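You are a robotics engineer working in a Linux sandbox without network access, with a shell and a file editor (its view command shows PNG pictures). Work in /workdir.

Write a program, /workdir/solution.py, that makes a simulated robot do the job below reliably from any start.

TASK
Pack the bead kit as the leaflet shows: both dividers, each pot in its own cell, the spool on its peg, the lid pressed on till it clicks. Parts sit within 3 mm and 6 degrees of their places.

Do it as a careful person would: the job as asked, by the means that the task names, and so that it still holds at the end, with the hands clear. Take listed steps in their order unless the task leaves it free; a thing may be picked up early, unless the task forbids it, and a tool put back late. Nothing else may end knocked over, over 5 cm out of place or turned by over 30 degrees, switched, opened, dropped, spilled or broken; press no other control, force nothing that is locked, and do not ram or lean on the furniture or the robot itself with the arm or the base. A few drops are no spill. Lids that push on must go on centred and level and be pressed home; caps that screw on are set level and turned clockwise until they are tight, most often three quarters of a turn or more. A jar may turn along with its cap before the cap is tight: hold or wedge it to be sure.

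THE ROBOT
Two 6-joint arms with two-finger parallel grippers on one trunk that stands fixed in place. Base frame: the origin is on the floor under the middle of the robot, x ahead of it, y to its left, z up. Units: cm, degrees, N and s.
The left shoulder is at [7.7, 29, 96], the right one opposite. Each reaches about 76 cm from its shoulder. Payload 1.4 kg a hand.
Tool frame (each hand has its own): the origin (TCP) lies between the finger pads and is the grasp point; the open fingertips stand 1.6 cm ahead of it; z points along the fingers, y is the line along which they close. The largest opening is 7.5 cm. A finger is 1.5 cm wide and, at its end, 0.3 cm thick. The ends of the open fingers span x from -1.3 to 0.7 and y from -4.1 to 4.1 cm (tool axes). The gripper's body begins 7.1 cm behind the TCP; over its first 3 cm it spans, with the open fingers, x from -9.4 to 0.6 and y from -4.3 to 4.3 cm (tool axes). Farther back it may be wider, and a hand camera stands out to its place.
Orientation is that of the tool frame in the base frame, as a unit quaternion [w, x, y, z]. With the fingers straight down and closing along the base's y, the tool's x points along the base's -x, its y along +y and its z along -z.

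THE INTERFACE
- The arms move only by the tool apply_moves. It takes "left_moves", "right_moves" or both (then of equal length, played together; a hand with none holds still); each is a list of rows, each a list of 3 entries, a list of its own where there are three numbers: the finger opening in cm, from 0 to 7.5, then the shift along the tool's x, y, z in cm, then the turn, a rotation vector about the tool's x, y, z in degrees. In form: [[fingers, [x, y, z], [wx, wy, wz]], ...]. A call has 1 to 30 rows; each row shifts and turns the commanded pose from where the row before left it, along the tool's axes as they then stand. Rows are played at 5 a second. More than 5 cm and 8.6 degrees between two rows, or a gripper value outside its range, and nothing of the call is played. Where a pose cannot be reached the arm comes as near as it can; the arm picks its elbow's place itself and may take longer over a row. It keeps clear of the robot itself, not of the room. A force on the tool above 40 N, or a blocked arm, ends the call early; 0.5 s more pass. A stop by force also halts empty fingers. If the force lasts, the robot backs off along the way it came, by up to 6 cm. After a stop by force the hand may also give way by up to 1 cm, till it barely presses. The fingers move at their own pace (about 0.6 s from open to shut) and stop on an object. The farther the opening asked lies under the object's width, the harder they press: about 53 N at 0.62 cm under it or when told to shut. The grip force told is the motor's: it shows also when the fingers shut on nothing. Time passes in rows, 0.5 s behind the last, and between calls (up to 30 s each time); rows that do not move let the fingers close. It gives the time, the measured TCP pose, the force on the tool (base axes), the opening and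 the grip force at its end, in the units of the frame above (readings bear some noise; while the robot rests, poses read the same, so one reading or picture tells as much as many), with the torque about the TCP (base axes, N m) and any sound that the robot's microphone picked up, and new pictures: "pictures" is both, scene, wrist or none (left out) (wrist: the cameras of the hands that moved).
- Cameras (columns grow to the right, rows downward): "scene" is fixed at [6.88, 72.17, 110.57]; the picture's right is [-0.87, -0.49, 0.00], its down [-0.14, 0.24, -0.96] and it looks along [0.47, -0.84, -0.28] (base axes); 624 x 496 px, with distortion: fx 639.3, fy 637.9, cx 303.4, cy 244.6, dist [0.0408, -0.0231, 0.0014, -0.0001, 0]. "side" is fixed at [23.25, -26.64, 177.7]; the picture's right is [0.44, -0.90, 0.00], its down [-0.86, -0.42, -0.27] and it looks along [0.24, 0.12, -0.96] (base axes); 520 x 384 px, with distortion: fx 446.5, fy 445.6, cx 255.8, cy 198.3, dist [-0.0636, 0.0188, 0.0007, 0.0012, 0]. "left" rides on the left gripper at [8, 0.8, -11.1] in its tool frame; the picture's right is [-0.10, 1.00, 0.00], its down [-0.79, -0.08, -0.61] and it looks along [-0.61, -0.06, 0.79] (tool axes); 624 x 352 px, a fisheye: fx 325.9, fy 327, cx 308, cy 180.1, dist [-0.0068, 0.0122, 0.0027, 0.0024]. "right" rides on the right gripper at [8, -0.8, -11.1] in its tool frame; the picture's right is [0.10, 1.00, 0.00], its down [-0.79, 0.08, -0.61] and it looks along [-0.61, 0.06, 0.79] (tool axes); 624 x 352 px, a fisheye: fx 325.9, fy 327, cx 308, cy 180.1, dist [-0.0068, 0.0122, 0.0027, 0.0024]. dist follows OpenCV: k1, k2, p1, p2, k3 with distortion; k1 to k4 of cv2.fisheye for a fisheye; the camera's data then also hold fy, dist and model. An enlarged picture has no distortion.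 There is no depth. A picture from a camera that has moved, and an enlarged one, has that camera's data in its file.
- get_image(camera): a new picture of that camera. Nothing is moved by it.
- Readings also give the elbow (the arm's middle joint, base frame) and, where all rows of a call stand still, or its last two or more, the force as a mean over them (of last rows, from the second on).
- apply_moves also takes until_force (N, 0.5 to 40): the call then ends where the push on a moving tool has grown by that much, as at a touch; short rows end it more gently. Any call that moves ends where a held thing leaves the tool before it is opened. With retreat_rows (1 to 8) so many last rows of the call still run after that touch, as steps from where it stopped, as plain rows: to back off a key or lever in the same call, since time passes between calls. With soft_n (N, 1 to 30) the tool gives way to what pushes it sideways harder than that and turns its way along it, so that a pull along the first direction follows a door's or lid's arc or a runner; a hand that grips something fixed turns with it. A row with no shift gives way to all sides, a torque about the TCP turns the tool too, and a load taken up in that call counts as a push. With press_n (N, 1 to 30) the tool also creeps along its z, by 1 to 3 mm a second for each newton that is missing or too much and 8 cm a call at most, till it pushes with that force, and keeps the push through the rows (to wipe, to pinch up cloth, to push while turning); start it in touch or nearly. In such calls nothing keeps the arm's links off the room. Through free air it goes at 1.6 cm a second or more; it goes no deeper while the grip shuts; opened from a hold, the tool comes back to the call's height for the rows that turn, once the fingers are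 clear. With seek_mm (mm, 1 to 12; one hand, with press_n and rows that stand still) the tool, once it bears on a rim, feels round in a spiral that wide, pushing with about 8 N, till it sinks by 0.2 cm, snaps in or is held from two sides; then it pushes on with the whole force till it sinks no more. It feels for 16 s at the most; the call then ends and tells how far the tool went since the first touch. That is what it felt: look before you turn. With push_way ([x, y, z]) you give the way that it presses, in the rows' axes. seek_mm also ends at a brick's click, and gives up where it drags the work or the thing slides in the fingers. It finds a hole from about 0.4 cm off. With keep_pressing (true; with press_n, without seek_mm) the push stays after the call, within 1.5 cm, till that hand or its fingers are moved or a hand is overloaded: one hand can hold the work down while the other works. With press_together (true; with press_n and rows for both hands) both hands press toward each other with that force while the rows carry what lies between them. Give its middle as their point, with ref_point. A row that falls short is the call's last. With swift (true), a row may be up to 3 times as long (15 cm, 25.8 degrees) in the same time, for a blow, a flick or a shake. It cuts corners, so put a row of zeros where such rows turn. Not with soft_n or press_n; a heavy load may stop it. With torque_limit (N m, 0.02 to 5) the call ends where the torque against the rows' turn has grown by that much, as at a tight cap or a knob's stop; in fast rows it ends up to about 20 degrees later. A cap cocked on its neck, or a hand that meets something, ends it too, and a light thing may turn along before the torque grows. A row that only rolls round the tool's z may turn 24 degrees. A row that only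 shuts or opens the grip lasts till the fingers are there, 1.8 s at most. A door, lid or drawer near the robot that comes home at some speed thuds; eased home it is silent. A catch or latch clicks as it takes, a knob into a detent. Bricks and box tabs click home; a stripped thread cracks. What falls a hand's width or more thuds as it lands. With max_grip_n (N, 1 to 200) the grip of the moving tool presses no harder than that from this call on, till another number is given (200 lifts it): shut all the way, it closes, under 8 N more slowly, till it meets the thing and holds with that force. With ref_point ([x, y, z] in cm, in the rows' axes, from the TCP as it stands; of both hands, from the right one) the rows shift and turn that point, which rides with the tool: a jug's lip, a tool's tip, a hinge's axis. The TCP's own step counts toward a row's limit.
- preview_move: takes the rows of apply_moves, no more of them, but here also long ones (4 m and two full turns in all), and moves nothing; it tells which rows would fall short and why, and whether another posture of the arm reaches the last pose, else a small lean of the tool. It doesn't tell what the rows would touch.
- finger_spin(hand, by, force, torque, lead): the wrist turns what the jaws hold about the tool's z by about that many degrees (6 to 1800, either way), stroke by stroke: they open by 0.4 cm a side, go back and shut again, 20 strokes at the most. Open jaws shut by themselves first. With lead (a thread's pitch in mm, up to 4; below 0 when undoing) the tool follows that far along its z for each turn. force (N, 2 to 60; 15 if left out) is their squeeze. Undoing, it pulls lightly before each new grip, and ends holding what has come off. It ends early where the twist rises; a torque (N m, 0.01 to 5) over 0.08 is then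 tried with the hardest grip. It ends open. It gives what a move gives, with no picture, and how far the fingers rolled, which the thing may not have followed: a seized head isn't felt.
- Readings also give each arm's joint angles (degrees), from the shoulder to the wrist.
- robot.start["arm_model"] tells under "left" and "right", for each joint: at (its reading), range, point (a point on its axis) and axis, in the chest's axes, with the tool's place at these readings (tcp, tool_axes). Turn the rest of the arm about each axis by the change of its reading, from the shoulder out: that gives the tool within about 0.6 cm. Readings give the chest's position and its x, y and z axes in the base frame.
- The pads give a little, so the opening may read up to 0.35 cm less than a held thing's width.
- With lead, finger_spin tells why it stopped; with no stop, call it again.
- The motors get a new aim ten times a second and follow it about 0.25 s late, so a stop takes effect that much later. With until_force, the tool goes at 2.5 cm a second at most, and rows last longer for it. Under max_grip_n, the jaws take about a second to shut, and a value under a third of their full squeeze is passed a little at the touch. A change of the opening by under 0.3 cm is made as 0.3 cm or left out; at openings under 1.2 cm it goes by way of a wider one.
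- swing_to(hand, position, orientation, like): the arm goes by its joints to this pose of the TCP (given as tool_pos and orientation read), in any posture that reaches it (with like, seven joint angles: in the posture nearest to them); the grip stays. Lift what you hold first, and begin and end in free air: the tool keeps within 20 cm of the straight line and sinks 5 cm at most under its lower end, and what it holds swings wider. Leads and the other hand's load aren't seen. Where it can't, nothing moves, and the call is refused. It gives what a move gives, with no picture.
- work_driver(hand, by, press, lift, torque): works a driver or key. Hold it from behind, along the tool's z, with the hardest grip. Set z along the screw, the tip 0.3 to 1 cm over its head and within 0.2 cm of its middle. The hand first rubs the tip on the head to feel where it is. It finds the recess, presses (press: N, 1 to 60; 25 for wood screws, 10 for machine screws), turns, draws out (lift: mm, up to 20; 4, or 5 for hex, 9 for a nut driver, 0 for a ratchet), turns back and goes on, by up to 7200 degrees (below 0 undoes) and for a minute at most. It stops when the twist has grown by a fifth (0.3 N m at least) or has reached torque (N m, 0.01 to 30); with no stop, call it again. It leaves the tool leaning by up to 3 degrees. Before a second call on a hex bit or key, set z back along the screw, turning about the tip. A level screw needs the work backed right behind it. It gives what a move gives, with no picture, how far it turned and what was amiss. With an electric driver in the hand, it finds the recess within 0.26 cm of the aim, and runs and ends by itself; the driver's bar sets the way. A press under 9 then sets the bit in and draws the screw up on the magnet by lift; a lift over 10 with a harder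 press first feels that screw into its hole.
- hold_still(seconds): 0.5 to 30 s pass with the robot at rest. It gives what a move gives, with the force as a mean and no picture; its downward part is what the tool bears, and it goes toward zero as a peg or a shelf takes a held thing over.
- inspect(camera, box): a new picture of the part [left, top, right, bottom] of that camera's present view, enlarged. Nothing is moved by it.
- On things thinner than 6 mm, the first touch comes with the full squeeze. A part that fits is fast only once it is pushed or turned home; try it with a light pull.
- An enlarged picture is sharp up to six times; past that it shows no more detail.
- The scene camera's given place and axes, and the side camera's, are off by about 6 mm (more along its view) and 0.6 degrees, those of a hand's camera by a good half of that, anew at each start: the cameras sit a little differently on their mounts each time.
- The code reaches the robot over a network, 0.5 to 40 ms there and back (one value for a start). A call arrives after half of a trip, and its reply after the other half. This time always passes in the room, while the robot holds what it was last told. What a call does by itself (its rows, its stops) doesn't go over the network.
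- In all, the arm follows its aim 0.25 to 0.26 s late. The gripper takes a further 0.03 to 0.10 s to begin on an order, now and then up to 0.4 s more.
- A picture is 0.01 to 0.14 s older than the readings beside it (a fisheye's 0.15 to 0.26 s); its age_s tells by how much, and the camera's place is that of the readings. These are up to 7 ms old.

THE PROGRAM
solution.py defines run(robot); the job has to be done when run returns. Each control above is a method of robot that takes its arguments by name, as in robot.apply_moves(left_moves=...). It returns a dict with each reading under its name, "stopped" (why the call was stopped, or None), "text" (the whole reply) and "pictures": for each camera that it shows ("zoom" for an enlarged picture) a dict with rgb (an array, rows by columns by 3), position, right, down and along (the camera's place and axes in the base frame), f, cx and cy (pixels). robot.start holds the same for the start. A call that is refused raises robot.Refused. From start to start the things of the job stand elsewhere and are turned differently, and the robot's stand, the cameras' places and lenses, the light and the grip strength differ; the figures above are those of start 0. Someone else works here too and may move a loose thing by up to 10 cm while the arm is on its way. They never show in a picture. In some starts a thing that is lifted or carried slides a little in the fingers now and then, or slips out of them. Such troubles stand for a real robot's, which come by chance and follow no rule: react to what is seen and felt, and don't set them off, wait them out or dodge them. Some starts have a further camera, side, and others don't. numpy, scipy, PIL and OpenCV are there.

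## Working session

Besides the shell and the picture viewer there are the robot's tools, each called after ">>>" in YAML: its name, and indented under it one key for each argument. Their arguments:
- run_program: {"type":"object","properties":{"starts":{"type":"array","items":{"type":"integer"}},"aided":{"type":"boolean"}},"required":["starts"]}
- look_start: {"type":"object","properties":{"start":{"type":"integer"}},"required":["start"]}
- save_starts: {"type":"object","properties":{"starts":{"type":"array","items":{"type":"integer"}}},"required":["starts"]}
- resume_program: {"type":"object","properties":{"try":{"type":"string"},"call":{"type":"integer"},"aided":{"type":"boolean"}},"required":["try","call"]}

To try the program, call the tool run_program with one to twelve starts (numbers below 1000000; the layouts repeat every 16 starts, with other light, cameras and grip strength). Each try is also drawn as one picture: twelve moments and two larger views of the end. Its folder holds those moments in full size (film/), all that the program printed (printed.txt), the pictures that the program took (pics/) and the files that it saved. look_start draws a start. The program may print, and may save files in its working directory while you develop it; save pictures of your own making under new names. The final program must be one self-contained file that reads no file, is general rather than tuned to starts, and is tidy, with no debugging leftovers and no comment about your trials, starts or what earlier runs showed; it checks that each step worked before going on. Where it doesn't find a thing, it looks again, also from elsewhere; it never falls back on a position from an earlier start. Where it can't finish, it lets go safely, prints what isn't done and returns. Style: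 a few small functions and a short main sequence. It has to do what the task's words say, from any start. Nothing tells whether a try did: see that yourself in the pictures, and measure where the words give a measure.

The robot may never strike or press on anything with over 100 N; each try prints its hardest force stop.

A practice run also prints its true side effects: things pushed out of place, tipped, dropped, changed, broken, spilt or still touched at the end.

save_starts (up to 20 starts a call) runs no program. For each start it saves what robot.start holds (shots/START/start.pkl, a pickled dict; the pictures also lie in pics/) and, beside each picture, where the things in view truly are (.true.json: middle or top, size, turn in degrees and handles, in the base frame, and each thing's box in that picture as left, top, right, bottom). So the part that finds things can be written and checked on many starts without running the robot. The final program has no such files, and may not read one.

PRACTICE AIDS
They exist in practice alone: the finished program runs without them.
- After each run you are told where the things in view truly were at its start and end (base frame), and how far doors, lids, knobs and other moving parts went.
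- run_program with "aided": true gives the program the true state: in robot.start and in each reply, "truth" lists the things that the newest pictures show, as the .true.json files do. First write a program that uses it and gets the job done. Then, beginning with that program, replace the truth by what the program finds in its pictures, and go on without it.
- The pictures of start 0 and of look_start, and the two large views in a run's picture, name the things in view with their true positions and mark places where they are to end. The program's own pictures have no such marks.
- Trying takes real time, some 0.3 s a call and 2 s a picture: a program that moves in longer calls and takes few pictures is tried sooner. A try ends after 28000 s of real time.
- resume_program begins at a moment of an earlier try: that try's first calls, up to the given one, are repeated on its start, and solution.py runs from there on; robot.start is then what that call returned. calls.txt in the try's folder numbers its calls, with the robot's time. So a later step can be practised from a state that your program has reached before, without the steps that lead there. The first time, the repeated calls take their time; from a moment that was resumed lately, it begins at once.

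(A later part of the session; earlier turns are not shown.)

```bash
cd /workdir && sed -n 660,1070p solution.py
```

```text
# ---------------------------------------------------------------- knowing where things are

FAR = 79  # no arm reaches farther ahead


class Bench:
    """The two hands and what is known of the things on the table."""

    def __init__(self, robot):
        self.hands = [Hand(robot, 'left'), Hand(robot, 'right')]
        self.case, self.dividers, self.pots, self.spool, self.lid = make_kit()
        self.rack, self.clutter = Thing('rack', (16, 10, 1.2)), Thing('clutter', (60, 40, 5))
        self.packed = []
        self.table, self.corner, self.variation = TABLE, None, 0
        self.sightings = []  # for each place of the case: (hand, joint readings, its pose seen from the tool)

    @property
    def loose(self):
        """The things that are still to be packed, in the leaflet's order."""
        return [thing for thing in (*self.dividers, *self.pots, self.spool, self.lid) if thing not in self.packed]

    def holder(self, thing):
        return next((hand for hand in self.hands if hand.held is thing), None)

    def other(self, hand):
        return self.hands[hand is self.hands[0]]

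    def use(self, hand):
        self.other(hand).park()
        return hand

    def obstacles(self, thing):
        for other in self.packed:
            other.pose = self.case.pose @ other.seat
        things = *self.loose, *self.packed, self.case, self.rack, self.clutter
        return [other for other in things if other.name != thing.name]

    def in_fingers_way(self, thing):
        """What the fingers must avoid with this thing. Low things are held by their tops, clear of their holders."""
        return [other for other in self.obstacles(thing) if other in self.loose or thing.size[2] > RIM]

    def overview(self, hand):
        """Views of the table from above, from other places each time."""
        self.use(hand).opening, views, vary = 0, [], (self.variation + 1) % 3 - 1
        for radius, inward, height, pitch in ((34, 40, 30, 5), (36, 5, 32, 25), (24, -10, 28, 0)):
            hand.travel(hand.perch(radius + 2 * vary, inward - 8 * vary, height, pitch))
            views.append(hand.look())
        return views

    def find(self, views, thing, *where, **options):
        T, score = search(views, thing, *where, **options)
        if score < 0.2:
            raise Trouble(f'the {thing.name} is not to be seen')
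        thing.pose = T

    def survey(self):
        """Finds the case and the loose things."""
        views = [view for hand in self.hands for view in self.overview(hand)]
        self.variation += 1
        if self.corner is None:
            self.find_bounds(views)
        case, (long, short) = self.case, self.dividers
        x, span = (FAR + self.corner[0]) / 2, (FAR - self.corner[0]) / 2 - 1
        self.find(views, case, (*case.pose[:2, 3], self.table), 20, yaw_of(case.pose) + np.arange(-87, 90, 3),
                  contents=self.packed)
        for thing in self.loose[::-1]:
            if self.holder(thing) or thing.fallen and thing in self.dividers:
                continue
            if thing is long:
                near = short.pose if long.pose is None else long.pose
                self.find(views, long, near[:3, 3], (7, 1.5), yaw_of(near) + np.arange(-6, 7, 3))
            elif thing.round:
                self.find(views, thing, (x, -4, self.table), (span, 44))
                thing.foot = FLOOR * (case.distance(place(thing.pose, [0, 0, 1])) == 0)
            else:
                self.find(views, thing, (x, 8, self.table + thing.foot), (span, 42),
                          taken=case.pose if thing is self.lid else None)
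        if self.rack.pose is None:
            self.rack.pose = pose(*(long.pose + short.pose)[:2, 3] / 2, self.table, rz=yaw_of(short.pose))

    def find_bounds(self, views):
        """Finds where the bare table ends: at its front right corner, and at the clutter on its left."""
        xs, ys = np.arange(15, 55, 0.5), np.arange(-65, 65, 0.5)
        bare = evidence(views, WOOD, grid(xs, ys, self.table)) > 0
        front = xs[np.argmax(bare.mean(axis=0) > 0.35)]
        right, *_, left = ys[bare[:, abs(xs - front - 8) < 7].mean(axis=1) > 0.85]
        self.corner, self.clutter.pose = np.array([front, right]), pose(front + 30, left + 20, self.table)

    def calibrate(self):
        """Works out each arm's joint offsets from how its camera sees the case in several postures."""
        sightings = []
        for hand in self.hands:
            self.use(hand).opening = 0
            for side in ((0, 28, 5), (55, 22, -5), (-55, 21, 20), None):
                hand.travel(viewpoint(hand, self.case.pose[:3, 3], *side) if side else hand.lookout)
                seen, support = self.spot_case(hand, range(0, 360, 180 if sightings else 90))
                if support > 0.7:
                    sightings.append((hand, hand.q, inv(hand.pose) @ seen))
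                    self.solve_offsets([*self.sightings, sightings])
        while len(sightings) > 5:
            misses = self.solve_offsets([*self.sightings, sightings])[-len(sightings):]
            if misses.max() < 6:
                self.sightings.append(sightings)
                return
            del sightings[misses.argmax()]
        self.variation += 1
        raise Trouble('the views of the case disagree')

    def spot_case(self, hand, turns):
        """The best fit of the case to a hand's view, about its last place and these turns from it, with its support."""
        case, whole, yaws = self.case, hand.look(), yaw_of(self.case.pose) + np.arange(-15, 16, 3)
        guesses = [search([whole], case, case.pose[:3, 3], 12, yaws + turn)[0] for turn in turns]
        view = hand.look(np.vstack([case.around(guess, 2) for guess in guesses]))
        return max((refine([view], case, guess, (2, 2, 3, 6, 6, 8), 2) for guess in guesses), key=itemgetter(1))

    def solve_offsets(self, places):
        """Fits the joint offsets, the table's height and the case's places to the sightings. Gives each one's miss."""
        def misses(x):
            for k, hand in enumerate(self.hands):
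                hand.correct(x[6 * k:6 * k + 6])
            found = [x[:12] / np.tile([0.8, 0.8, 1.2, 3, 1.8, 2.2], 2), x[12:13] / 0.4]
            for sightings, (dx, dy, turn) in zip(places, x[13:].reshape(-1, 3)):
                seen = [hand.pose_at(q) @ T for hand, q, T in sightings]
                self.case.pose = flat(seen[0], TABLE + x[12]) @ pose(dx, dy, rz=turn)
                found += [gap(T, self.case.pose) / [0.12, 0.12, 0.12, 0.3, 0.3, 0.2] for T in seen]
            return np.concatenate(found)

        start = np.r_[self.hands[0].offset, self.hands[1].offset, self.table - TABLE, np.zeros(3 * len(places))]
        x = least_squares(misses, start, loss='soft_l1', f_scale=2, max_nfev=15).x
        self.table = TABLE + x[12]
        return abs(misses(x)[13:]).reshape(-1, 6).max(axis=1)

    def sight(self, hand, thing, span):
        """Measures a thing within span of its last place; True if it is there."""
        view = hand.look(thing.around(thing.pose, span) if span < 5 else None)
        yaws = yaw_of(thing.pose) + np.arange(-3 * span, 3 * span + 1, 1.5)
        guess, score = search([view], thing, (*thing.pose[:2, 3], self.table + thing.foot), span, yaws)
        if thing.round:
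            guess = guess @ pose(rz=yaw_of(thing.pose))
        if thing in self.dividers:
            seen, support = refine([view], thing, guess, (2, 2, 0.05, 0.1, 0.1, 8), 0.5, (guess[2, 3] + 2.2, np.inf))
        else:
            seen, support = refine([view], thing, guess, (2, 2, 0.2, 0.3, 0.3, 8))
        there = score + support > 0.85 and all(seen[:2, 3] > self.corner + 0.5)
        if there:
            thing.pose = seen
        return there

    def watch(self, eye, points):
        """An enlarged view of the case and these points. A hand with a load says where the case is; an idle one
        has its camera placed to agree."""
        case, guess = self.case, flat(self.case.pose, self.table)
        view = eye.look(np.vstack([case.around(guess, 0.8 if eye.held else 1.5), points]))
        slack = (1, 1, 0.15, 0.3, 0.3, 4) if eye.held else (1.5, 1.5, 1, 0.5, 0.5, 1)
        heights = (0, self.table + (2 if self.holder(self.lid) else 9))
        seen, support = refine([view], case, guess, slack, 1.2, heights)
        if support < 0.55:
            guess = search([view], case, guess[:3, 3], 5, yaw_of(guess) + np.arange(-9, 10, 3))[0]
            seen, support = max((seen, support), refine([view], case, guess, slack, 1.2, heights), key=itemgetter(1))
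        if support < 0.4:
            raise Trouble('the case is not where it was')
        if eye.held:
            case.pose = seen
        view.camera = case.pose @ inv(seen) @ view.camera
        return view

    def observe(self, hand):
        """Measures the case, and the thing that is held over it, from two sides. Gives the thing's pose in the case."""
        thing, other = hand.held, self.other(hand)
        points = thing.around(hand.load, 0.8)
        views = [self.watch(eye, points) for eye in ([other] if thing is self.lid else [hand, other])]
        slack = (0.5, 0.5, 0.3, 0.3, 0.3, 0.01) if thing.round else (0.5, 0.05, 0.3, 0.03, 4, 0.15)
        if thing is self.lid:
            slack = (0.5, 0.3, 0.2, 0.3, 0.7, 0.4)
        seen, support = refine(views, thing, hand.load, slack, 0.7, (self.case.pose[2, 3] + 2.5, np.inf))
        if support < 0.3:
            raise Trouble(f'the {thing.name} is not where it was held')
        hand.hold = inv(hand.pose) @ seen
        return inv(self.case.pose) @ seen

    def check(self):
        """Looks at the round things in the case, or the last divider; what is off its place counts as loose again."""
        for hand in self.hands:
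            hand.park()
        views = [self.watch(eye, self.case.around(lifted(self.case.pose, 2), 0)) for eye in self.hands]
        for thing in [thing for thing in self.packed if thing.round] or self.packed[-1:]:
            seat = self.case.pose @ thing.seat
            slack = (0.5, 0.5, 0.05, 0.1, 0.1, 0.01) if thing.round else (0.05, 0.05, 0.5, 0.03, 3, 0.15)
            thing.pose, support = refine(views, thing, seat, slack, 0.7, (seat[2, 3] + 2.1, np.inf))
            if norm(gap(seat, thing.pose)[:3]) > 0.2 or support < 0.35:
                self.packed.remove(thing)
                thing.foot = thing.pose[2, 3] - self.table


def viewpoint(hand, target, turn, height, pitch):
    """A pose from which the hand's camera sees a point from about this side, height and slant."""
    for share in (1, 0.6, 0.3, 0):
        for slant in range(pitch, 50, 5):
            away = height / np.cos(np.radians(25 + slant))
            T = (pose(*target) @ tool(0, 0, 0, hand.bearing(target) + share * turn, slant)
                 @ pose(0.42 * away - 8, 0, 11.1 - 0.91 * away))
            if hand.effort(T, 0, []) < 4:
                return T
    raise Trouble(f'the {hand.side} hand finds no place to look from')


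# ---------------------------------------------------------------- moving things

EASY, AWKWARD = 10, 60  # bounds on the effort of taking a thing somewhere


def stretch(bench, T):
    """How far the left arm has to stretch for the dividers, and the right one for the lid, with the case at a pose."""
    left, right = (norm(hand.base - place(T, [x, 0, 0])[:2]) for hand, x in zip(bench.hands, (3, 0)))
    return (max(0, left - 43) / 3) ** 2 + (max(0, right - 45) / 3) ** 2


def in_the_way(bench, thing, T):
    """What keeps a thing from standing at a pose; the clutter stands for the table's edges too."""
    length, width, _ = np.divide(thing.size, 2)
    covered = place(T, grid(np.linspace(-length, length, 9), np.linspace(-width, width, 5), 1).reshape(-1, 3))
    if (covered[:, :2] < bench.corner + 1).any():
        return [bench.clutter]
    others = [other for other in bench.obstacles(thing) if other not in bench.packed]
    return [other for other in others if other.distance(covered).min() < 2.5]


def table_points(bench):
    return [bench.corner + step for step in product(range(4, 26), range(5, 75))]


def free_spots(bench, thing, cost):
    """Free places on the table for a thing, the cheapest few for each of its headings, as (cost, pose) pairs."""
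    points, spots = sorted(table_points(bench), key=cost), []
    for yaw in [0] if thing.round else range(0, 180, 30):
        chosen = []
        for point in points:
            T = pose(*point, bench.table, rz=yaw)
            if len(chosen) < 3 and all(norm(point - other) > 6 for other in chosen) and not in_the_way(bench, thing, T):
                chosen.append(point)
                spots += [(cost(point), turned) for turned in thing.turned(T)]
    if not spots:
        raise Trouble(f'there is no room for the {thing.name}')
    return spots


def aside(hand, T, clearance):
    """A cost for places that favours those within easy reach of a hand, but clear of a pose."""
    return lambda point: max(0, clearance - norm(point - T[:2, 3])) + norm(point - hand.base - [34, 0]) / 20


def between(bench, takers):
    """A cost for places that favours those near the case which both hands can reach, the takers with ease."""
    return lambda point: norm(point - bench.case.pose[:2, 3]) / 10 + sum(
        (max(0, norm(point - hand.base) - (44 if hand in takers else 54)) / 3) ** 2 for hand in bench.hands)


def spread(thing, width):
    """How far the fingers open to take a thing; there is little room in the case, and beside a fallen divider."""
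    if thing.round and thing.foot:
        return width + 1.2
    return min(7.5, width + (1.8 if thing.fallen and thing.size[2] < RIM else 3))


def alike(thing, T):
    """The poses in which a thing looks the same as at T, as (cost, pose) pairs."""
    return [(0, turned) for turned in thing.turned(T)]


def easiest(hand, options, grasp, opening, obstacles):
    """Of the (cost, pose) options for a thing held with this grasp, the cheapest once the hand's effort is added."""
    return min(((cost + hand.effort(T @ grasp, opening, obstacles), T) for cost, T in options), key=itemgetter(0))


def plan(bench, hands, thing, targets, pitches, least):
    """The easiest way to take a thing to one of the targets, which are (cost, pose) pairs.

    Gives the hand, the thing's pose now, the target, its pose in the hand and the width held; or None.
    """
    obstacles, best = bench.in_fingers_way(thing), None
    for pitch, hand, (x, y, z, yaw, width) in product(pitches, hands, thing.grips):
        grasp, cost, poses = tool(x, y, z, yaw, pitch) @ PAD, pitch / 20 + 10 * (width > 6), []
        for options, opening in ((alike(thing, thing.pose), spread(thing, width)), (targets, width + 0.8)):
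            if cost < least:
                effort, T = easiest(hand, options, grasp, opening, obstacles)
                cost, poses = cost + effort, poses + [T]
        if cost < least and not hand.held:
            best, least = (hand, *poses, inv(grasp), width), cost
    return best


def close_on(hand, thing, hold, width):
    """Goes onto a thing and shuts the fingers; backs off and gives False unless they meet its width."""
    grasp = thing.pose @ inv(hold)
    hand.settle(grasp @ pose(z=-2.7))
    for _ in range(3):
        hand.glide(grasp)
        if norm(gap(hand.pose, grasp)[:3]) < 0.35:
            break
    along, _, depth = (inv(hand.pose) @ grasp)[:3, 3]
    hand.grip(0)
    if not max(0.1, width - 0.6) < hand.width < width + 0.6:
        hand.grip(spread(thing, width))
        hand.move(grasp @ pose(z=-5))
        return False
    hand.held, hand.hold, thing.fallen = thing, pose(along, 0, depth) @ hold, False
    return True


def pick_up(bench, thing, way):
    """Takes a thing in the planned way; False if it was not there."""
    hand, thing.pose, _, hold, width = way
    bench.use(hand).opening = spread(thing, width)
    expected = thing.pose
    steep, top = hold[2, 2] < -0.7, place(expected, [0, 0, thing.size[2]])
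    hand.travel(expected @ inv(hold) @ pose(z=-5) if steep else viewpoint(hand, top, 0, 12, 30))
    if not bench.sight(hand, thing, 2.5):
        if not bench.sight(hand, thing, 12):
            bench.survey()
        return False
    if norm(gap(expected, thing.pose)[:2]) > 2 or not hand.reaches(thing.pose @ inv(hold)):
        return False
    if not close_on(hand, thing, hold, width):
        return False
    hand.glide(lifted(hand.pose, 1.5))
    hand.move(lifted(hand.pose, 2.5))
    return True


def set_down(bench, hand, target):
    """Stands the held thing at a pose on the table."""
    thing, goal = hand.held, target @ inv(hand.hold)
    hand.travel(lifted(goal, 2.5))
    hand.glide(hand.raised(goal, 1))
    hand.touch_down()
    hand.relax()
    thing.pose, thing.foot = flat(hand.load, bench.table), 0
    hand.let_go()


def take(bench, hands, thing, targets):
    """Picks a thing up so that it can be taken to one of the targets. Gives the hand and that target."""
    for _ in range(5):
        way = plan(bench, hands, thing, targets, (0, 10, 20, 30, 40, 50, 55, 60), AWKWARD)
        if way is None:
            break
        if pick_up(bench, thing, way):
            return way[0], way[2]
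    raise Trouble(f'the {thing.name} could not be picked up')


def shift(bench, thing, targets):
    """Takes a thing to one of the targets on the table."""
    set_down(bench, *take(bench, bench.hands, thing, targets))


def put_away(bench, hand):
    """Stands the held thing on the table, well clear of the case."""
    thing = hand.held
    spots = free_spots(bench, thing, aside(hand, bench.case.pose, 0 if thing is bench.case else 28))
    set_down(bench, hand, easiest(hand, spots, inv(hand.hold), hand.width + 1, bench.obstacles(thing))[1])


def leave(bench, hand, kept):
    """Takes a hand away from the work, empty unless it holds one of the things to be kept."""
    hand.withdraw()
    if hand.held and hand.held not in kept:
        put_away(bench, hand)
    hand.park()


def free_hands(bench):
    """A divider stays in the hand, as it can't stand on the table."""
    for hand in bench.hands:
        leave(bench, hand, bench.dividers)


def fetch(bench, thing, hands):
    """Picks a thing up for packing, by way of the table if it stands far off. Gives the hand."""
    least = AWKWARD if thing in bench.dividers else EASY
    for _ in range(6):
        way = plan(bench, hands, thing, alike(thing, bench.case.pose @ thing.seat), (0, 10, 20), least)
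        if way is None and least == AWKWARD:
            break
        if way is None:
            shift(bench, thing, free_spots(bench, thing, between(bench, hands)))
            least = AWKWARD
        elif pick_up(bench, thing, way):
            return way[0]
    raise Trouble(f'the {thing.name} could not be picked up')


def turn_case(bench, divider):
    """Stands the case within easy reach, with this divider's slots in line with the left arm."""
    case, hand, spots = bench.case, bench.hands[0], []
    slots = case.pose @ divider.seat
    if abs(wrap(yaw_of(slots) - hand.bearing(slots[:2, 3]), 180)) < 4 and stretch(bench, case.pose) < 8:
        return
    for point, half in product(table_points(bench), (0, 180)):
        T = flat(pose(*point, rz=hand.bearing(point) + half) @ inv(divider.seat), bench.table)
        if stretch(bench, T) < 14:
            things = in_the_way(bench, case, T)
            if all(thing.round for thing in things):
                spots.append((stretch(bench, T) + 2 * len(things), T, things))
    if not spots:
        raise Trouble('there is no room for the case')
    _, T, things = min(spots, key=itemgetter(0))
    for thing in things:
        shift(bench, thing, free_spots(bench, thing, aside(bench.hands[1], T, 17)))
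    shift(bench, case, [(0, T)])
```

```bash
cd /workdir && sed -n 1070,1345p solution.py
```

```text
# ---------------------------------------------------------------- the steps

def hover(bench, hand, target):
    """Holds the load at a pose in the case, and corrects that by what the cameras see."""
    hand.travel(lifted(bench.case.pose @ target @ inv(hand.hold), 1.5))
    hand.settle(bench.case.pose @ target @ inv(hand.hold))
    bench.observe(hand)
    hand.settle(bench.case.pose @ target @ inv(hand.hold))


def lower(bench, hand, target, lead, height, within, beyond):
    """Aims a leading point of the load at a pose in the case from about this height, and sinks it there and beyond.

    Gives the load's pose in the case.
    """
    for turn in range(8):
        goal, tip = bench.case.pose @ target @ lead, hand.hold @ lead
        miss, away = abs(hand.wrist_miss(goal, tip)), gap(hand.pose @ tip, goal)
        if miss.max() > 1.3 or norm(away[3:5]) > 1.5 + 1.4 * max(height, -away[2]):
            hand.glide(hand.raised(goal @ inv(tip), height))
        elif not 0.15 < -away[2] < height + 0.4:
            hand.sink(-away[2] - height)
        elif turn and (miss < within).all():
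            break
        hand.tap_wrist(np.clip(hand.wrist_miss(goal, tip), -1.5, 1.5), 0.7 * np.array(within))
        bench.observe(hand)
    hand.sink(beyond - away[2])
    return bench.observe(hand)


def ends(thing, seat, T):
    """How far the two ends of a thing at a pose are from their places."""
    points = np.multiply([[-0.5, 0, 0], [0.5, 0, 0]], thing.size)
    return place(inv(seat) @ T, points) - points


def slot_in(bench, hand, seat):
    """Leads the held divider into its slots, near corner first, and pushes it home; True if it went in."""
    thing = hand.held
    lead = pose(-thing.size[0] / 2)
    gate = seat @ lead @ pose(0.2, 0, RIM - FLOOR + 0.1, ry=-2.5) @ inv(lead)
    hover(bench, hand, lifted(gate, 1.2))
    off = ends(thing, seat, lower(bench, hand, gate, lead, 0.7, (0.25, 0.16, 0.3), 1.2))
    for _ in range(3):
        if off[:, 2].max() > 1.95 and abs(off[:, 1]).max() < 0.25:
            hand.sink(0.7)
            off = ends(thing, seat, bench.observe(hand))
    if off[:, 2].max() > 1.95 or abs(off[:, 1]).max() > 0.2:
        return False
    for height in (1.2, -0.3, -0.6):
        hand.glide(lifted(bench.case.pose @ seat @ inv(hand.hold), height))
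        off = ends(thing, seat, bench.observe(hand))
        if off[:, 2].max() < 0.12:
            break
    return off[:, 2].max() < 0.9


def set_in(bench, hand, seat):
    """Stands the held pot or spool on its place; True if it is there."""
    thing, lead = hand.held, np.eye(4)
    hover(bench, hand, lifted(seat, 5))
    within = (0.2, 0.2, 3) if thing is bench.spool else (0.3, 0.4, 3)
    if lower(bench, hand, lifted(seat, RIM - FLOOR - 0.1), lead, 0.8, within, 0.8)[2, 3] > 2.55:
        hand.sink(0.7)
        if bench.observe(hand)[2, 3] > 2.55:
            return False
    for _ in range(4):
        if thing is bench.spool:
            hand.glide(lifted(bench.case.pose @ seat @ inv(hand.hold), -0.3))
            seen = bench.observe(hand)
        else:
            seen = lower(bench, hand, lifted(seat, 0.08), lead, 0.6, (0.2, 0.25, 3), 0.2)
        if norm(gap(seen, seat)[:2]) < (0.25 if thing is bench.spool else 0.14) and seen[2, 3] < FLOOR + 0.2:
            return True
    return False


def put_on(bench, hand, seat):
    """Hooks the held lid over the far end of the case, draws it level and presses it; True if it clicked."""
    lead, hand.heard = pose(8.4), ''
    gate = seat @ lead @ pose(0.1, 0, RIM - seat[2, 3], ry=1.5) @ inv(lead)
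    hover(bench, hand, inv(bench.case.pose) @ hand.raised(bench.case.pose @ gate @ inv(hand.hold), 2.4) @ hand.hold)
    height = lower(bench, hand, gate, lead, 2.4, (0.35, 0.2, 0.45), 0.8)[2, 3]
    if height > RIM + 0.5:
        raise Trouble('the lid stands on the pots')
    if height < RIM - 0.17:
        hand.glide(bench.case.pose @ seat @ pose(-0.4) @ inv(hand.hold))
        for force in (8, 14, 20, 25, 30, 35):
            hand.push(force)
            if 'snap' in hand.heard:
                return True
    return False


def pack(bench, thing):
    """Takes a thing to its place in the case, and lets go only once it sits there."""
    case, hands = bench.case, bench.hands
    if thing in bench.dividers:
        turn_case(bench, thing)
        if len(bench.sightings) < 2:
            bench.calibrate()
    if thing is bench.lid:
        hands = [min(hands, key=lambda hand: abs(wrap(yaw_of(case.pose) - hand.bearing(case.pose[:2, 3]), 180)))]
    hand = bench.use(bench.holder(thing) or fetch(bench, thing, hands))
    obstacles = bench.in_fingers_way(thing)
    seat = min(thing.turned(thing.seat),
               key=lambda T: hand.effort(case.pose @ T @ inv(hand.hold), hand.width + 0.8, obstacles))
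    step = put_on if thing is bench.lid else set_in if thing.round else slot_in
    for _ in range(5):
        if step(bench, hand, seat):
            break
        hand.relax()
        hand.sink(-2)
    else:
        raise Trouble(f'the {thing.name} does not go in')
    bench.packed.append(thing)
    if not thing.round:
        hand.relax()
    hand.let_go()
    if thing is not bench.lid:
        bench.check()


# ---------------------------------------------------------------- after a fall

def look_about(bench, thing):
    """Views from both hands of the place where a thing was lost; the last is the closest."""
    points, views = thing.around(flat(thing.pose, bench.table + 3), 5), []
    for hand in sorted(bench.hands, key=lambda hand: -norm(hand.base - thing.pose[:2, 3])):
        views.insert(0, bench.use(hand).look(points))
        if norm(hand.base - thing.pose[:2, 3]) < 58:
            hand.opening = 0
            hand.travel(viewpoint(hand, points.mean(axis=0), 0, 24, 5))
            views.append(hand.look(points))
    return views


def find_fallen(bench, views, part):
    """Finds a part near where it was lost, at any height. Gives its score."""
    found = [search(views, part, (*part.pose[:2, 3], bench.table + foot), 8, range(0, 180, 5))
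             for foot in np.arange(0.2, 5, 0.5)]
    part.pose, score = max(found, key=itemgetter(1))
    part.foot = part.pose[2, 3] - bench.table
    return score


def recover_lid(bench, lid):
    """Stands the lid back on the table after a fall near the case. It may lie askew, so only its handle counts."""
    handle = replace(lid, faces=[(VIOLET, 6.2, 1.25, 4.5)], shapes=[(VIOLET, *lid.shapes[1][1:])], grips=lid.grips[:1])
    if bench.case.distance(lid.pose[:3, 3]) < 14 and find_fallen(bench, look_about(bench, lid), handle) > 0.35:
        shift(bench, handle, free_spots(bench, handle, between(bench, bench.hands)))
        lid.pose = handle.pose


def recover_divider(bench, divider):
    """Finds a fallen divider. If it lies flat, as a plate, it is passed to the left hand."""
    colour, length, *_ = divider.faces[0]
    plate = replace(divider, size=(length, 2.4, 0.3), faces=[(colour, length, 2.4, 0.3)],
                    shapes=[(colour, SEEN, prism(length, 2.4, 0, 0.3))], period=360)
    views = look_about(bench, divider)
    if find_fallen(bench, views, divider) > find_fallen(bench, views, plate):
        return
    plate.pose, support = refine(views[-1:], plate, plate.pose, (2, 2, 0.3, 8, 8, 8))
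    if not (support > 0.55 and attempt(bench, lay_out, plate, divider) and attempt(bench, hand_over, plate, divider)):
        free_hands(bench)
        divider.pose = plate.pose
        raise Trouble(f'the {divider.name} lies flat')


def pinches(bench, plate, places):
    """The grips on a plate's edges, at these places along it, that have no wall of the case in their way."""
    cells, grips = Thing('cells', (9.7, 8.5, RIM), pose=bench.case.pose @ pose(3)), []
    for x in places:
        swept = place(plate.pose, [[x + dx, y, 0.3] for dx in (-0.7, 0.7) for y in np.linspace(-2.3, 2.3, 9)])
        if plate.foot > RIM - 0.5 or bench.case.distance(swept).min() > 1 or not cells.distance(swept).any():
            grips += [(x, 0, 0.3, yaw, 2.2) for yaw in (0, 180)]
    return grips


def lay_out(bench, plate, divider):
    """Lays a plate on the bare table, and sees by its notch which edge is the divider's top; its y points there."""
    plate.grips, eye = pinches(bench, plate, (0, -2, 2, -3.5, 3.5)), bench.hands[1]
    shift(bench, plate, free_spots(bench, plate, between(bench, [eye])))
    bench.use(eye).travel(viewpoint(eye, plate.pose[:3, 3], 0, 18, 5))
    if not bench.sight(eye, plate, 2.5):
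        raise Trouble(f'the {plate.name} is not where it was laid')
    view = eye.look(plate.around(plate.pose, 1))
    lines = view.pixels(place(plate.pose, grid(np.linspace(-1, 1, 41), np.array([-0.7, 0.7]), 0.3)))
    notched = cv2.remap(view.rgb, np.float32(lines), None, cv2.INTER_LINEAR).std(axis=1).sum(axis=1)
    if (notched[1] > notched[0]) != (divider is bench.dividers[0]):  # the long one is notched at the top
        plate.pose = plate.pose @ pose(rz=180)


def hand_over(bench, plate, divider):
    """The right hand pinches the plate by its edges and holds it upright; the left one takes it by its faces."""
    taker, giver = bench.hands
    plate.grips = pinches(bench, plate, [1.6 - plate.size[0] / 2])
    take(bench, [giver], plate, alike(plate, plate.pose))
    giver.travel(lifted(giver.pose, 6))
    giver.move(pose(38, 12, TABLE + 13, rz=-33) @ pose(rx=75) @ inv(giver.hold))
    giver.settle(giver.pose)
    guess, hold, views = giver.load @ pose(0, -1.2, 0.15, rx=-90), inv(tool(1.9, 0, 1.85, 0, 20) @ PAD), []
    taker.opening = 2.5
    for tilt in (-25, 0):
        taker.move(guess @ pose(rx=tilt) @ inv(hold) @ pose(z=-7))
        views.append(taker.look(divider.around(guess, 2)))
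    fits = [refine(views, divider, guess @ pose(*start), (1, 1, 1, 2, 2, 3), 1.2)
            for start in product((-1, 0), (-0.8, 0, 0.8), (-0.8, 0, 0.8))]
    divider.pose, support = max(fits, key=itemgetter(1))
    if support < 0.3 or not close_on(taker, divider, hold, 0.3):
        raise Trouble(f'the {divider.name} did not pass from hand to hand')
    giver.held = None
    giver.grip(4)
    giver.glide(giver.pose @ pose(z=-2))
    giver.move(giver.pose @ pose(z=-5))


# ---------------------------------------------------------------- the job

PATIENCE = 7  # the rounds in a row that may bring the job no further


def get_ready(bench):
    """Finds the case, and learns the cameras' places and the arms' errors."""
    found = [search(bench.overview(hand), bench.case, (50, 0, TABLE), (28, 40)) for hand in bench.hands]
    bench.case.pose = max(found, key=itemgetter(1))[0]
    for hand in bench.hands:
        for inward in (20, 35, 5):
            bench.use(hand).travel(hand.perch(42, inward, 18))
            hand.gains = white_balance(hand.look().lens['rgb'])
            if hand.find_fingertips():
                break
    bench.calibrate()


def take_stock(bench):
    """Frees the hands and finds everything."""
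    free_hands(bench)
    if not bench.sightings:
        get_ready(bench)
    thing = bench.loose[0]
    if thing.fallen and not thing.round:
        (recover_lid if thing is bench.lid else recover_divider)(bench, thing)
    bench.survey()
    if bench.packed:
        bench.check()


def attempt(bench, step, *arguments):
    """Runs a step; True if it worked."""
    try:
        step(bench, *arguments)
    except (Trouble, ValueError, bench.hands[0].robot.Refused) as trouble:
        print(f'{step.__name__}: {trouble}')
        return False
    return True


def pack_all(bench, well=False):
    """Packs one thing after another, and takes stock at first and after any trouble."""
    most = setbacks = 0
    while bench.loose and setbacks < PATIENCE:
        well = (well or attempt(bench, take_stock)) and attempt(bench, pack, bench.loose[0])
        setbacks = 0 if len(bench.packed) > most else setbacks + 1
        most = max(most, len(bench.packed))


def run(robot):
    bench = Bench(robot)
    pack_all(bench)
    for hand in bench.hands:
        attempt(bench, leave, hand, [])
    missing = ', '.join(thing.name for thing in bench.loose)
    print(f'Not packed: {missing}.' if missing else 'The kit is packed and closed.')
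```

>>> run_program:
  starts: [3000,3001,3002,3003,3004,3005,3006,3007,3008,3009,3010,3011]

```text
start 3000: the program ran to its end; ended at 971 s after 585 calls; force stops 0; side effects: none; picture: runs/040_start3000/film.png
truly, at the start (base frame, cm): purple bead case middle [40.8, 17.5, 75.5], turned 123.0 degrees; long divider middle [41.7, 33.5, 75.8], turned -90.0 degrees; short divider middle [46.7, 33.5, 75.8], turned -90.0 degrees; pink bead pot middle [39.3, -24.3, 76.1], turned 101.0 degrees; yellow bead pot middle [40.5, -14.7, 76.1], turned -149.0 degrees; blue bead pot middle [55.9, -2.8, 76.1], turned 134.0 degrees; orange bead pot middle [46.7, 2.5, 76.1], turned 36.0 degrees; elastic cord spool middle [59.7, -16.7, 76.0], turned -50.0 degrees; clear case lid middle [61.3, 13.5, 76.7], turned -111.0 degrees
truly, at the end (base frame, cm): purple bead case middle [40.4, 2.7, 75.5], turned 56.0 degrees; long divider middle [42.1, 5.3, 75.6], turned 56.0 degrees; short divider middle [42.1, 5.2, 75.6], turned 146.0 degrees; pink bead pot middle [38.7, 4.3, 76.5], turned 99.0 degrees; yellow bead pot middle [41.8, 8.6, 76.5], turned -151.0 degrees; blue bead pot middle [42.4, 1.7, 76.5], turned -155.0 degrees; orange bead pot middle [45.5, 6.1, 76.5], turned 19.0 degrees; elastic cord spool middle [37.5, -1.5, 76.4], turned 5.0 degrees; clear case lid middle [40.4, 2.7, 79.0], turned -124.0 degrees
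The kit is packed and closed.

start 3001: the program ran to its end; ended at 1095 s after 607 calls; force stops 0; side effects: none; picture: runs/040_start3001/film.png
truly, at the start (base frame, cm): purple bead case middle [45.4, 15.3, 75.5], turned -168.0 degrees; long divider middle [41.7, 33.5, 75.8], turned -90.0 degrees; short divider middle [46.7, 33.5, 75.8], turned -90.0 degrees; pink bead pot middle [56.8, -1.7, 76.1], turned -72.0 degrees; yellow bead pot middle [47.2, 4.0, 76.1], turned -64.0 degrees; blue bead pot middle [65.2, -8.7, 76.1], turned -141.0 degrees; orange bead pot middle [42.4, -4.6, 76.1], turned -83.0 degrees; elastic cord spool middle [60.3, 11.9, 76.0], turned 174.0 degrees; clear case lid middle [62.2, 28.6, 76.7], turned 93.0 degrees
truly, at the end (base frame, cm): purple bead case middle [40.3, 1.9, 75.5], turned 55.0 degrees; long divider middle [42.0, 4.4, 75.6], turned 55.0 degrees; short divider middle [42.0, 4.3, 75.6], turned 145.0 degrees; pink bead pot middle [38.7, 3.5, 76.5], turned -44.0 degrees; yellow bead pot middle [41.6, 7.8, 76.5], turned -69.0 degrees; blue bead pot middle [42.4, 1.0, 76.5], turned -96.0 degrees; orange bead pot middle [45.3, 5.1, 76.5], turned -89.0 degrees; elastic cord spool middle [37.3, -2.2, 76.4], turned 139.0 degrees; clear case lid middle [40.3, 1.9, 79.0], turned 55.0 degrees
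pack: stopped in row 4 (left hand): the held thing left the tool; the commanded pose is now the measured one
The kit is packed and closed.

start 3002: the program ran to its end; ended at 983 s after 565 calls; force stops 0; side effects: none; picture: runs/040_start3002/film.png
truly, at the start (base frame, cm): purple bead case middle [62.8, 6.5, 75.5], turned 73.0 degrees; long divider middle [41.7, 23.5, 75.8], turned -90.0 degrees; short divider middle [46.7, 23.5, 75.8], turned -90.0 degrees; pink bead pot middle [52.4, -16.8, 76.1], turned -94.0 degrees; yellow bead pot middle [35.7, -19.1, 76.1], turned -1.0 degrees; blue bead pot middle [47.4, -24.3, 76.1], turned -17.0 degrees; orange bead pot middle [38.2, -2.1, 76.1], turned 6.0 degrees; elastic cord spool middle [50.7, 3.9, 76.0], turned 21.0 degrees; clear case lid middle [61.8, 30.8, 76.7], turned 5.0 degrees
truly, at the end (base frame, cm): purple bead case middle [40.7, 1.2, 75.5], turned 53.0 degrees; long divider middle [42.5, 3.6, 75.6], turned -127.0 degrees; short divider middle [42.5, 3.6, 75.6], turned -37.0 degrees; pink bead pot middle [39.2, 2.8, 76.5], turned -57.0 degrees; yellow bead pot middle [42.3, 6.9, 76.5], turned 5.0 degrees; blue bead pot middle [42.7, 0.1, 76.5], turned 64.0 degrees; orange bead pot middle [45.9, 4.3, 76.5], turned -31.0 degrees; elastic cord spool middle [37.6, -2.9, 76.4], turned 16.0 degrees; clear case lid middle [40.7, 1.2, 79.0], turned 53.0 degrees; gift box middle [45.2, 55.5, 76.0], turned -90.0 degrees
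pack: stopped in row 4 (left hand): the held thing left the tool; the commanded pose is now the measured one
The kit is packed and closed.

start 3003: the program ran to its end; ended at 849 s after 491 calls; force stops 0; side effects: none; picture: runs/040_start3003/film.png
truly, at the start (base frame, cm): purple bead case middle [38.9, -3.5, 75.5], turned -172.0 degrees; long divider middle [36.7, 28.5, 75.8], turned -90.0 degrees; short divider middle [41.7, 28.5, 75.8], turned -90.0 degrees; pink bead pot middle [35.7, 9.2, 76.1], turned -143.0 degrees; yellow bead pot middle [46.8, -18.9, 76.1], turned 164.0 degrees; blue bead pot middle [60.3, -6.0, 76.1], turned -97.0 degrees; orange bead pot middle [30.3, -28.2, 76.1], turned 92.0 degrees; elastic cord spool middle [59.2, -24.2, 76.0], turned 113.0 degrees; clear case lid middle [55.4, 18.7, 76.7], turned 68.0 degrees
truly, at the end (base frame, cm): purple bead case middle [38.6, 0.3, 75.5], turned -137.0 degrees; long divider middle [36.4, -1.7, 75.6], turned 43.0 degrees; short divider middle [36.4, -1.8, 75.6], turned -47.0 degrees; pink bead pot middle [39.8, -1.7, 76.5], turned -157.0 degrees; yellow bead pot middle [36.1, -5.2, 76.5], turned -167.0 degrees; blue bead pot middle [36.7, 1.6, 76.5], turned -70.0 degrees; orange bead pot middle [32.9, -1.9, 76.5], turned -180.0 degrees; elastic cord spool middle [42.3, 3.8, 76.4], turned 154.0 degrees; clear case lid middle [38.6, 0.3, 79.0], turned 43.0 degrees; gift box middle [40.2, 60.5, 76.0], turned -90.0 degrees
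The kit is packed and closed.

start 3004: the program ran to its end; ended at 874 s after 509 calls; force stops 0; side effects: none; picture: runs/040_start3004/film.png
truly, at the start (base frame, cm): purple bead case middle [52.4, -3.2, 75.5], turned -23.0 degrees; long divider middle [41.7, 28.5, 75.8], turned -90.0 degrees; short divider middle [46.7, 28.5, 75.8], turned -90.0 degrees; pink bead pot middle [36.2, 3.3, 76.1], turned -41.0 degrees; yellow bead pot middle [55.7, -27.2, 76.1], turned 116.0 degrees; blue bead pot middle [38.1, -20.7, 76.1], turned 137.0 degrees; orange bead pot middle [47.4, -18.9, 76.1], turned -47.0 degrees; elastic cord spool middle [45.4, 10.4, 76.0], turned -39.0 degrees; clear case lid middle [62.7, 35.2, 76.7], turned 90.0 degrees
truly, at the end (base frame, cm): purple bead case middle [40.4, -2.7, 75.5], turned 50.0 degrees; long divider middle [42.4, -0.4, 75.6], turned -130.0 degrees; short divider middle [42.4, -0.4, 75.6], turned -40.0 degrees; pink bead pot middle [38.9, -1.0, 76.5], turned -93.0 degrees; yellow bead pot middle [42.2, 2.9, 76.5], turned 149.0 degrees; blue bead pot middle [42.3, -3.9, 76.5], turned 96.0 degrees; orange bead pot middle [45.8, 0.0, 76.5], turned -71.0 degrees; elastic cord spool middle [37.2, -6.7, 76.4], turned -106.0 degrees; clear case lid middle [40.4, -2.7, 79.0], turned 50.0 degrees; gift box middle [45.2, 60.5, 76.0], turned -90.0 degrees
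The kit is packed and closed.

start 3005: the program ran to its end; ended at 849 s after 495 calls; force stops 0; side effects: none; picture: runs/040_start3005/film.png
truly, at the start (base frame, cm): purple bead case middle [35.4, -2.7, 75.5], turned -179.0 degrees; long divider middle [36.7, 28.5, 75.8], turned -90.0 degrees; short divider middle [41.7, 28.5, 75.8], turned -90.0 degrees; pink bead pot middle [31.8, -25.4, 76.1], turned -16.0 degrees; yellow bead pot middle [41.8, -15.0, 76.1], turned 137.0 degrees; blue bead pot middle [61.0, 12.2, 76.1], turned 130.0 degrees; orange bead pot middle [34.2, -14.4, 76.1], turned -57.0 degrees; elastic cord spool middle [57.2, -20.6, 76.0], turned -174.0 degrees; clear case lid middle [54.0, 30.0, 76.7], turned 119.0 degrees
truly, at the end (base frame, cm): purple bead case middle [36.8, -1.2, 75.5], turned -140.0 degrees; long divider middle [34.6, -3.1, 75.6], turned 40.0 degrees; short divider middle [34.6, -3.1, 75.6], turned -50.0 degrees; pink bead pot middle [38.0, -3.1, 76.5], turned 9.0 degrees; yellow bead pot middle [34.1, -6.3, 76.5], turned 161.0 degrees; blue bead pot middle [35.1, 0.4, 76.5], turned 48.0 degrees; orange bead pot middle [31.2, -3.1, 76.5], turned -17.0 degrees; elastic cord spool middle [40.8, 2.2, 76.4], turned -151.0 degrees; clear case lid middle [36.8, -1.2, 79.0], turned -140.0 degrees; gift box middle [40.2, 60.5, 76.0], turned -90.0 degrees
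The kit is packed and closed.

start 3006: the program ran to its end; ended at 972 s after 537 calls; force stops 0; side effects: none; picture: runs/040_start3006/film.png
truly, at the start (base frame, cm): purple bead case middle [48.6, 4.4, 75.5], turned -90.0 degrees; long divider middle [46.7, 23.5, 75.8], turned -90.0 degrees; short divider middle [51.7, 23.5, 75.8], turned -90.0 degrees; pink bead pot middle [46.9, -19.1, 76.1], turned 151.0 degrees; yellow bead pot middle [49.5, -33.1, 76.1], turned -76.0 degrees; blue bead pot middle [67.5, -30.9, 76.1], turned 177.0 degrees; orange bead pot middle [51.4, -11.7, 76.1], turned -54.0 degrees; elastic cord spool middle [67.4, 1.4, 76.0], turned 95.0 degrees; clear case lid middle [65.6, 29.4, 76.7], turned -58.0 degrees; gift box middle [50.2, 55.5, 76.0], turned -90.0 degrees
truly, at the end (base frame, cm): purple bead case middle [44.2, 2.4, 75.5], turned 58.0 degrees; long divider middle [45.8, 5.0, 75.6], turned -121.0 degrees; short divider middle [45.7, 4.9, 75.6], turned -32.0 degrees; pink bead pot middle [42.5, 3.9, 76.5], turned 178.0 degrees; yellow bead pot middle [45.2, 8.3, 76.5], turned -33.0 degrees; blue bead pot middle [46.3, 1.4, 76.5], turned -98.0 degrees; orange bead pot middle [48.9, 5.9, 76.5], turned -29.0 degrees; elastic cord spool middle [41.5, -2.0, 76.4], turned 110.0 degrees; clear case lid middle [44.2, 2.4, 79.0], turned 59.0 degrees; gift box middle [50.2, 55.5, 76.0], turned -90.0 degrees
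The kit is packed and closed.

start 3007: the program ran to its end; ended at 1021 s after 596 calls; force stops 0; side effects: none; picture: runs/040_start3007/film.png
truly, at the start (base frame, cm): purple bead case middle [47.4, 4.6, 75.5], turned 130.0 degrees; long divider middle [46.7, 28.5, 75.8], turned -90.0 degrees; short divider middle [51.7, 28.5, 75.8], turned -90.0 degrees; pink bead pot middle [64.3, 7.5, 76.1], turned 131.0 degrees; yellow bead pot middle [47.0, -32.2, 76.1], turned 101.0 degrees; blue bead pot middle [41.6, -25.7, 76.1], turned 101.0 degrees; orange bead pot middle [70.8, -4.5, 76.1], turned 35.0 degrees; elastic cord spool middle [53.9, -20.1, 76.0], turned -30.0 degrees; clear case lid middle [63.3, 37.6, 76.7], turned 102.0 degrees; gift box middle [50.2, 60.5, 76.0], turned -90.0 degrees
truly, at the end (base frame, cm): purple bead case middle [43.9, 1.6, 75.5], turned 58.0 degrees; long divider middle [45.5, 4.2, 75.6], turned -121.0 degrees; short divider middle [45.4, 4.2, 75.6], turned 148.0 degrees; pink bead pot middle [42.2, 3.1, 76.5], turned 115.0 degrees; yellow bead pot middle [44.8, 7.4, 76.5], turned 145.0 degrees; blue bead pot middle [46.0, 0.7, 76.5], turned 114.0 degrees; orange bead pot middle [48.7, 5.1, 76.5], turned 66.0 degrees; elastic cord spool middle [41.2, -2.8, 76.4], turned -1.0 degrees; clear case lid middle [43.9, 1.6, 79.0], turned 58.0 degrees
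The kit is packed and closed.

start 3008: the program ran to its end; ended at 976 s after 555 calls; force stops 0; side effects: none; picture: runs/040_start3008/film.png
truly, at the start (base frame, cm): purple bead case middle [41.4, -5.7, 75.5], turned -75.0 degrees; long divider middle [41.7, 18.5, 75.8], turned -90.0 degrees; short divider middle [46.7, 18.5, 75.8], turned -90.0 degrees; pink bead pot middle [60.4, -25.6, 76.1], turned -76.0 degrees; yellow bead pot middle [68.0, -34.4, 76.1], turned 159.0 degrees; blue bead pot middle [52.1, -0.5, 76.1], turned 0.0 degrees; orange bead pot middle [47.6, -31.4, 76.1], turned -56.0 degrees; elastic cord spool middle [52.2, -20.7, 76.0], turned -84.0 degrees; clear case lid middle [61.3, 28.1, 76.7], turned 179.0 degrees; gift box middle [45.2, 50.5, 76.0], turned -90.0 degrees
truly, at the end (base frame, cm): purple bead case middle [39.8, -2.7, 75.5], turned 51.0 degrees; long divider middle [41.7, -0.4, 75.6], turned -129.0 degrees; short divider middle [41.7, -0.4, 75.6], turned -39.0 degrees; pink bead pot middle [38.4, -0.9, 76.5], turned -27.0 degrees; yellow bead pot middle [41.5, 3.1, 76.5], turned 164.0 degrees; blue bead pot middle [41.7, -3.7, 76.5], turned 19.0 degrees; orange bead pot middle [45.1, 0.4, 76.5], turned -51.0 degrees; elastic cord spool middle [36.6, -6.6, 76.4], turned -123.0 degrees; clear case lid middle [39.8, -2.7, 79.0], turned -129.0 degrees; gift box middle [45.2, 50.5, 76.0], turned -90.0 degrees
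pack: the left arm fell short
The kit is packed and closed.

start 3009: the program ran to its end; ended at 853 s after 489 calls; force stops 0; side effects: none; picture: runs/040_start3009/film.png
truly, at the start (base frame, cm): purple bead case middle [36.9, -11.7, 75.5], turned 76.0 degrees; long divider middle [36.7, 23.5, 75.8], turned -90.0 degrees; short divider middle [41.7, 23.5, 75.8], turned -90.0 degrees; pink bead pot middle [57.1, 0.9, 76.1], turned -141.0 degrees; yellow bead pot middle [37.4, -33.6, 76.1], turned -118.0 degrees; blue bead pot middle [57.9, -31.2, 76.1], turned -150.0 degrees; orange bead pot middle [47.7, -11.1, 76.1], turned -103.0 degrees; elastic cord spool middle [43.1, 7.8, 76.0], turned -77.0 degrees; clear case lid middle [54.5, 25.7, 76.7], turned 72.0 degrees
truly, at the end (base frame, cm): purple bead case middle [36.3, -4.3, 75.5], turned 46.0 degrees; long divider middle [38.3, -2.1, 75.6], turned -134.0 degrees; short divider middle [38.3, -2.1, 75.6], turned -44.0 degrees; pink bead pot middle [34.9, -2.4, 76.5], turned -127.0 degrees; yellow bead pot middle [38.5, 1.3, 76.5], turned -73.0 degrees; blue bead pot middle [38.1, -5.5, 76.5], turned -163.0 degrees; orange bead pot middle [41.8, -1.8, 76.5], turned -132.0 degrees; elastic cord spool middle [32.7, -8.1, 76.4], turned 135.0 degrees; clear case lid middle [36.3, -4.3, 79.0], turned 46.0 degrees; gift box middle [40.2, 55.5, 76.0], turned -90.0 degrees
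The kit is packed and closed.

start 3010: the program ran to its end; ended at 983 s after 589 calls; force stops 0; side effects: none; picture: runs/040_start3010/film.png
truly, at the start (base frame, cm): purple bead case middle [56.8, -10.8, 75.5], turned -26.0 degrees; long divider middle [41.7, 23.5, 75.8], turned -90.0 degrees; short divider middle [46.7, 23.5, 75.8], turned -90.0 degrees; pink bead pot middle [36.6, 8.0, 76.1], turned 14.0 degrees; yellow bead pot middle [39.4, -7.8, 76.1], turned -10.0 degrees; blue bead pot middle [41.5, -31.4, 76.1], turned 163.0 degrees; orange bead pot middle [39.1, -16.8, 76.1], turned -151.0 degrees; elastic cord spool middle [44.8, 2.3, 76.0], turned 24.0 degrees; clear case lid middle [61.4, 11.7, 76.7], turned 172.0 degrees
truly, at the end (base frame, cm): purple bead case middle [40.1, 1.9, 75.5], turned 56.0 degrees; long divider middle [41.8, 4.3, 75.6], turned -124.0 degrees; short divider middle [41.8, 4.3, 75.6], turned -34.0 degrees; pink bead pot middle [38.4, 3.4, 76.5], turned 85.0 degrees; yellow bead pot middle [41.4, 7.8, 76.5], turned 62.0 degrees; blue bead pot middle [42.1, 0.9, 76.5], turned -51.0 degrees; orange bead pot middle [45.1, 5.3, 76.5], turned -170.0 degrees; elastic cord spool middle [37.2, -2.4, 76.4], turned 20.0 degrees; clear case lid middle [40.1, 1.9, 79.0], turned -124.0 degrees; gift box middle [45.2, 55.5, 76.0], turned -90.0 degrees
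The kit is packed and closed.

start 3011: the program ran to its end; ended at 993 s after 577 calls; force stops 0; side effects: none; picture: runs/040_start3011/film.png
truly, at the start (base frame, cm): purple bead case middle [47.2, 1.9, 75.5], turned -122.0 degrees; long divider middle [41.7, 23.5, 75.8], turned -90.0 degrees; short divider middle [46.7, 23.5, 75.8], turned -90.0 degrees; pink bead pot middle [45.1, -18.5, 76.1], turned 68.0 degrees; yellow bead pot middle [42.0, -25.3, 76.1], turned 5.0 degrees; blue bead pot middle [53.7, -23.6, 76.1], turned 95.0 degrees; orange bead pot middle [44.3, -39.0, 76.1], turned -68.0 degrees; elastic cord spool middle [35.7, -34.4, 76.0], turned -3.0 degrees; clear case lid middle [63.0, 11.2, 76.7], turned 96.0 degrees
truly, at the end (base frame, cm): purple bead case middle [40.6, 2.9, 75.5], turned 57.0 degrees; long divider middle [42.2, 5.5, 75.6], turned -123.0 degrees; short divider middle [42.2, 5.5, 75.6], turned -33.0 degrees; pink bead pot middle [38.9, 4.4, 76.5], turned 97.0 degrees; yellow bead pot middle [41.8, 8.9, 76.5], turned 32.0 degrees; blue bead pot middle [42.6, 2.0, 76.5], turned 77.0 degrees; orange bead pot middle [45.4, 6.4, 76.5], turned -40.0 degrees; elastic cord spool middle [37.8, -1.4, 76.4], turned 54.0 degrees; clear case lid middle [40.6, 2.9, 79.0], turned 57.0 degrees; gift box middle [45.2, 55.5, 76.0], turned -90.0 degrees
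pack: the lid is not where it was held
The kit is packed and closed.
```

```bash
cd /workdir && ls runs/040_start3000 | head; grep -l "truly" -r runs/040_start3000 | head; cat runs/040_start3000/printed.txt | head; cat dev/fin.py
```

```text
calls.txt
film
film.png
pics
printed.txt
solution.py
The kit is packed and closed.
from lib import *
K=kit()
for run in sys.argv[1:]:
    D=load(run);T={n:truths([t])[n] for n,t in D['truth'].items()};c=T['case']
    ys=[yaw_of(c)]+[yaw_of(c)+wrap(yaw_of(T[n])-yaw_of(c),90) for n in ('long divider','short divider','lid') if norm(T[n][:2,3]-c[:2,3])<4]
    c=pose(*c[:3,3],rz=np.mean(ys))
    print(run[4:],' '.join('%s %s'%(n[:4],(six(inv(c)@T[n])[:3]-K[n].seat[:3,3]).round(2).tolist()) for n in list(K)[1:]))
    L=[l for l in open(f'/workdir/runs/{run}/out.txt') if 'CHECK' in l][-5:]
    print('     seen',' '.join(l.split('CHECK')[1].split()[0][:4]+str([float(x) for x in l.split('[')[1].split()[:2]]) for l in L))
```

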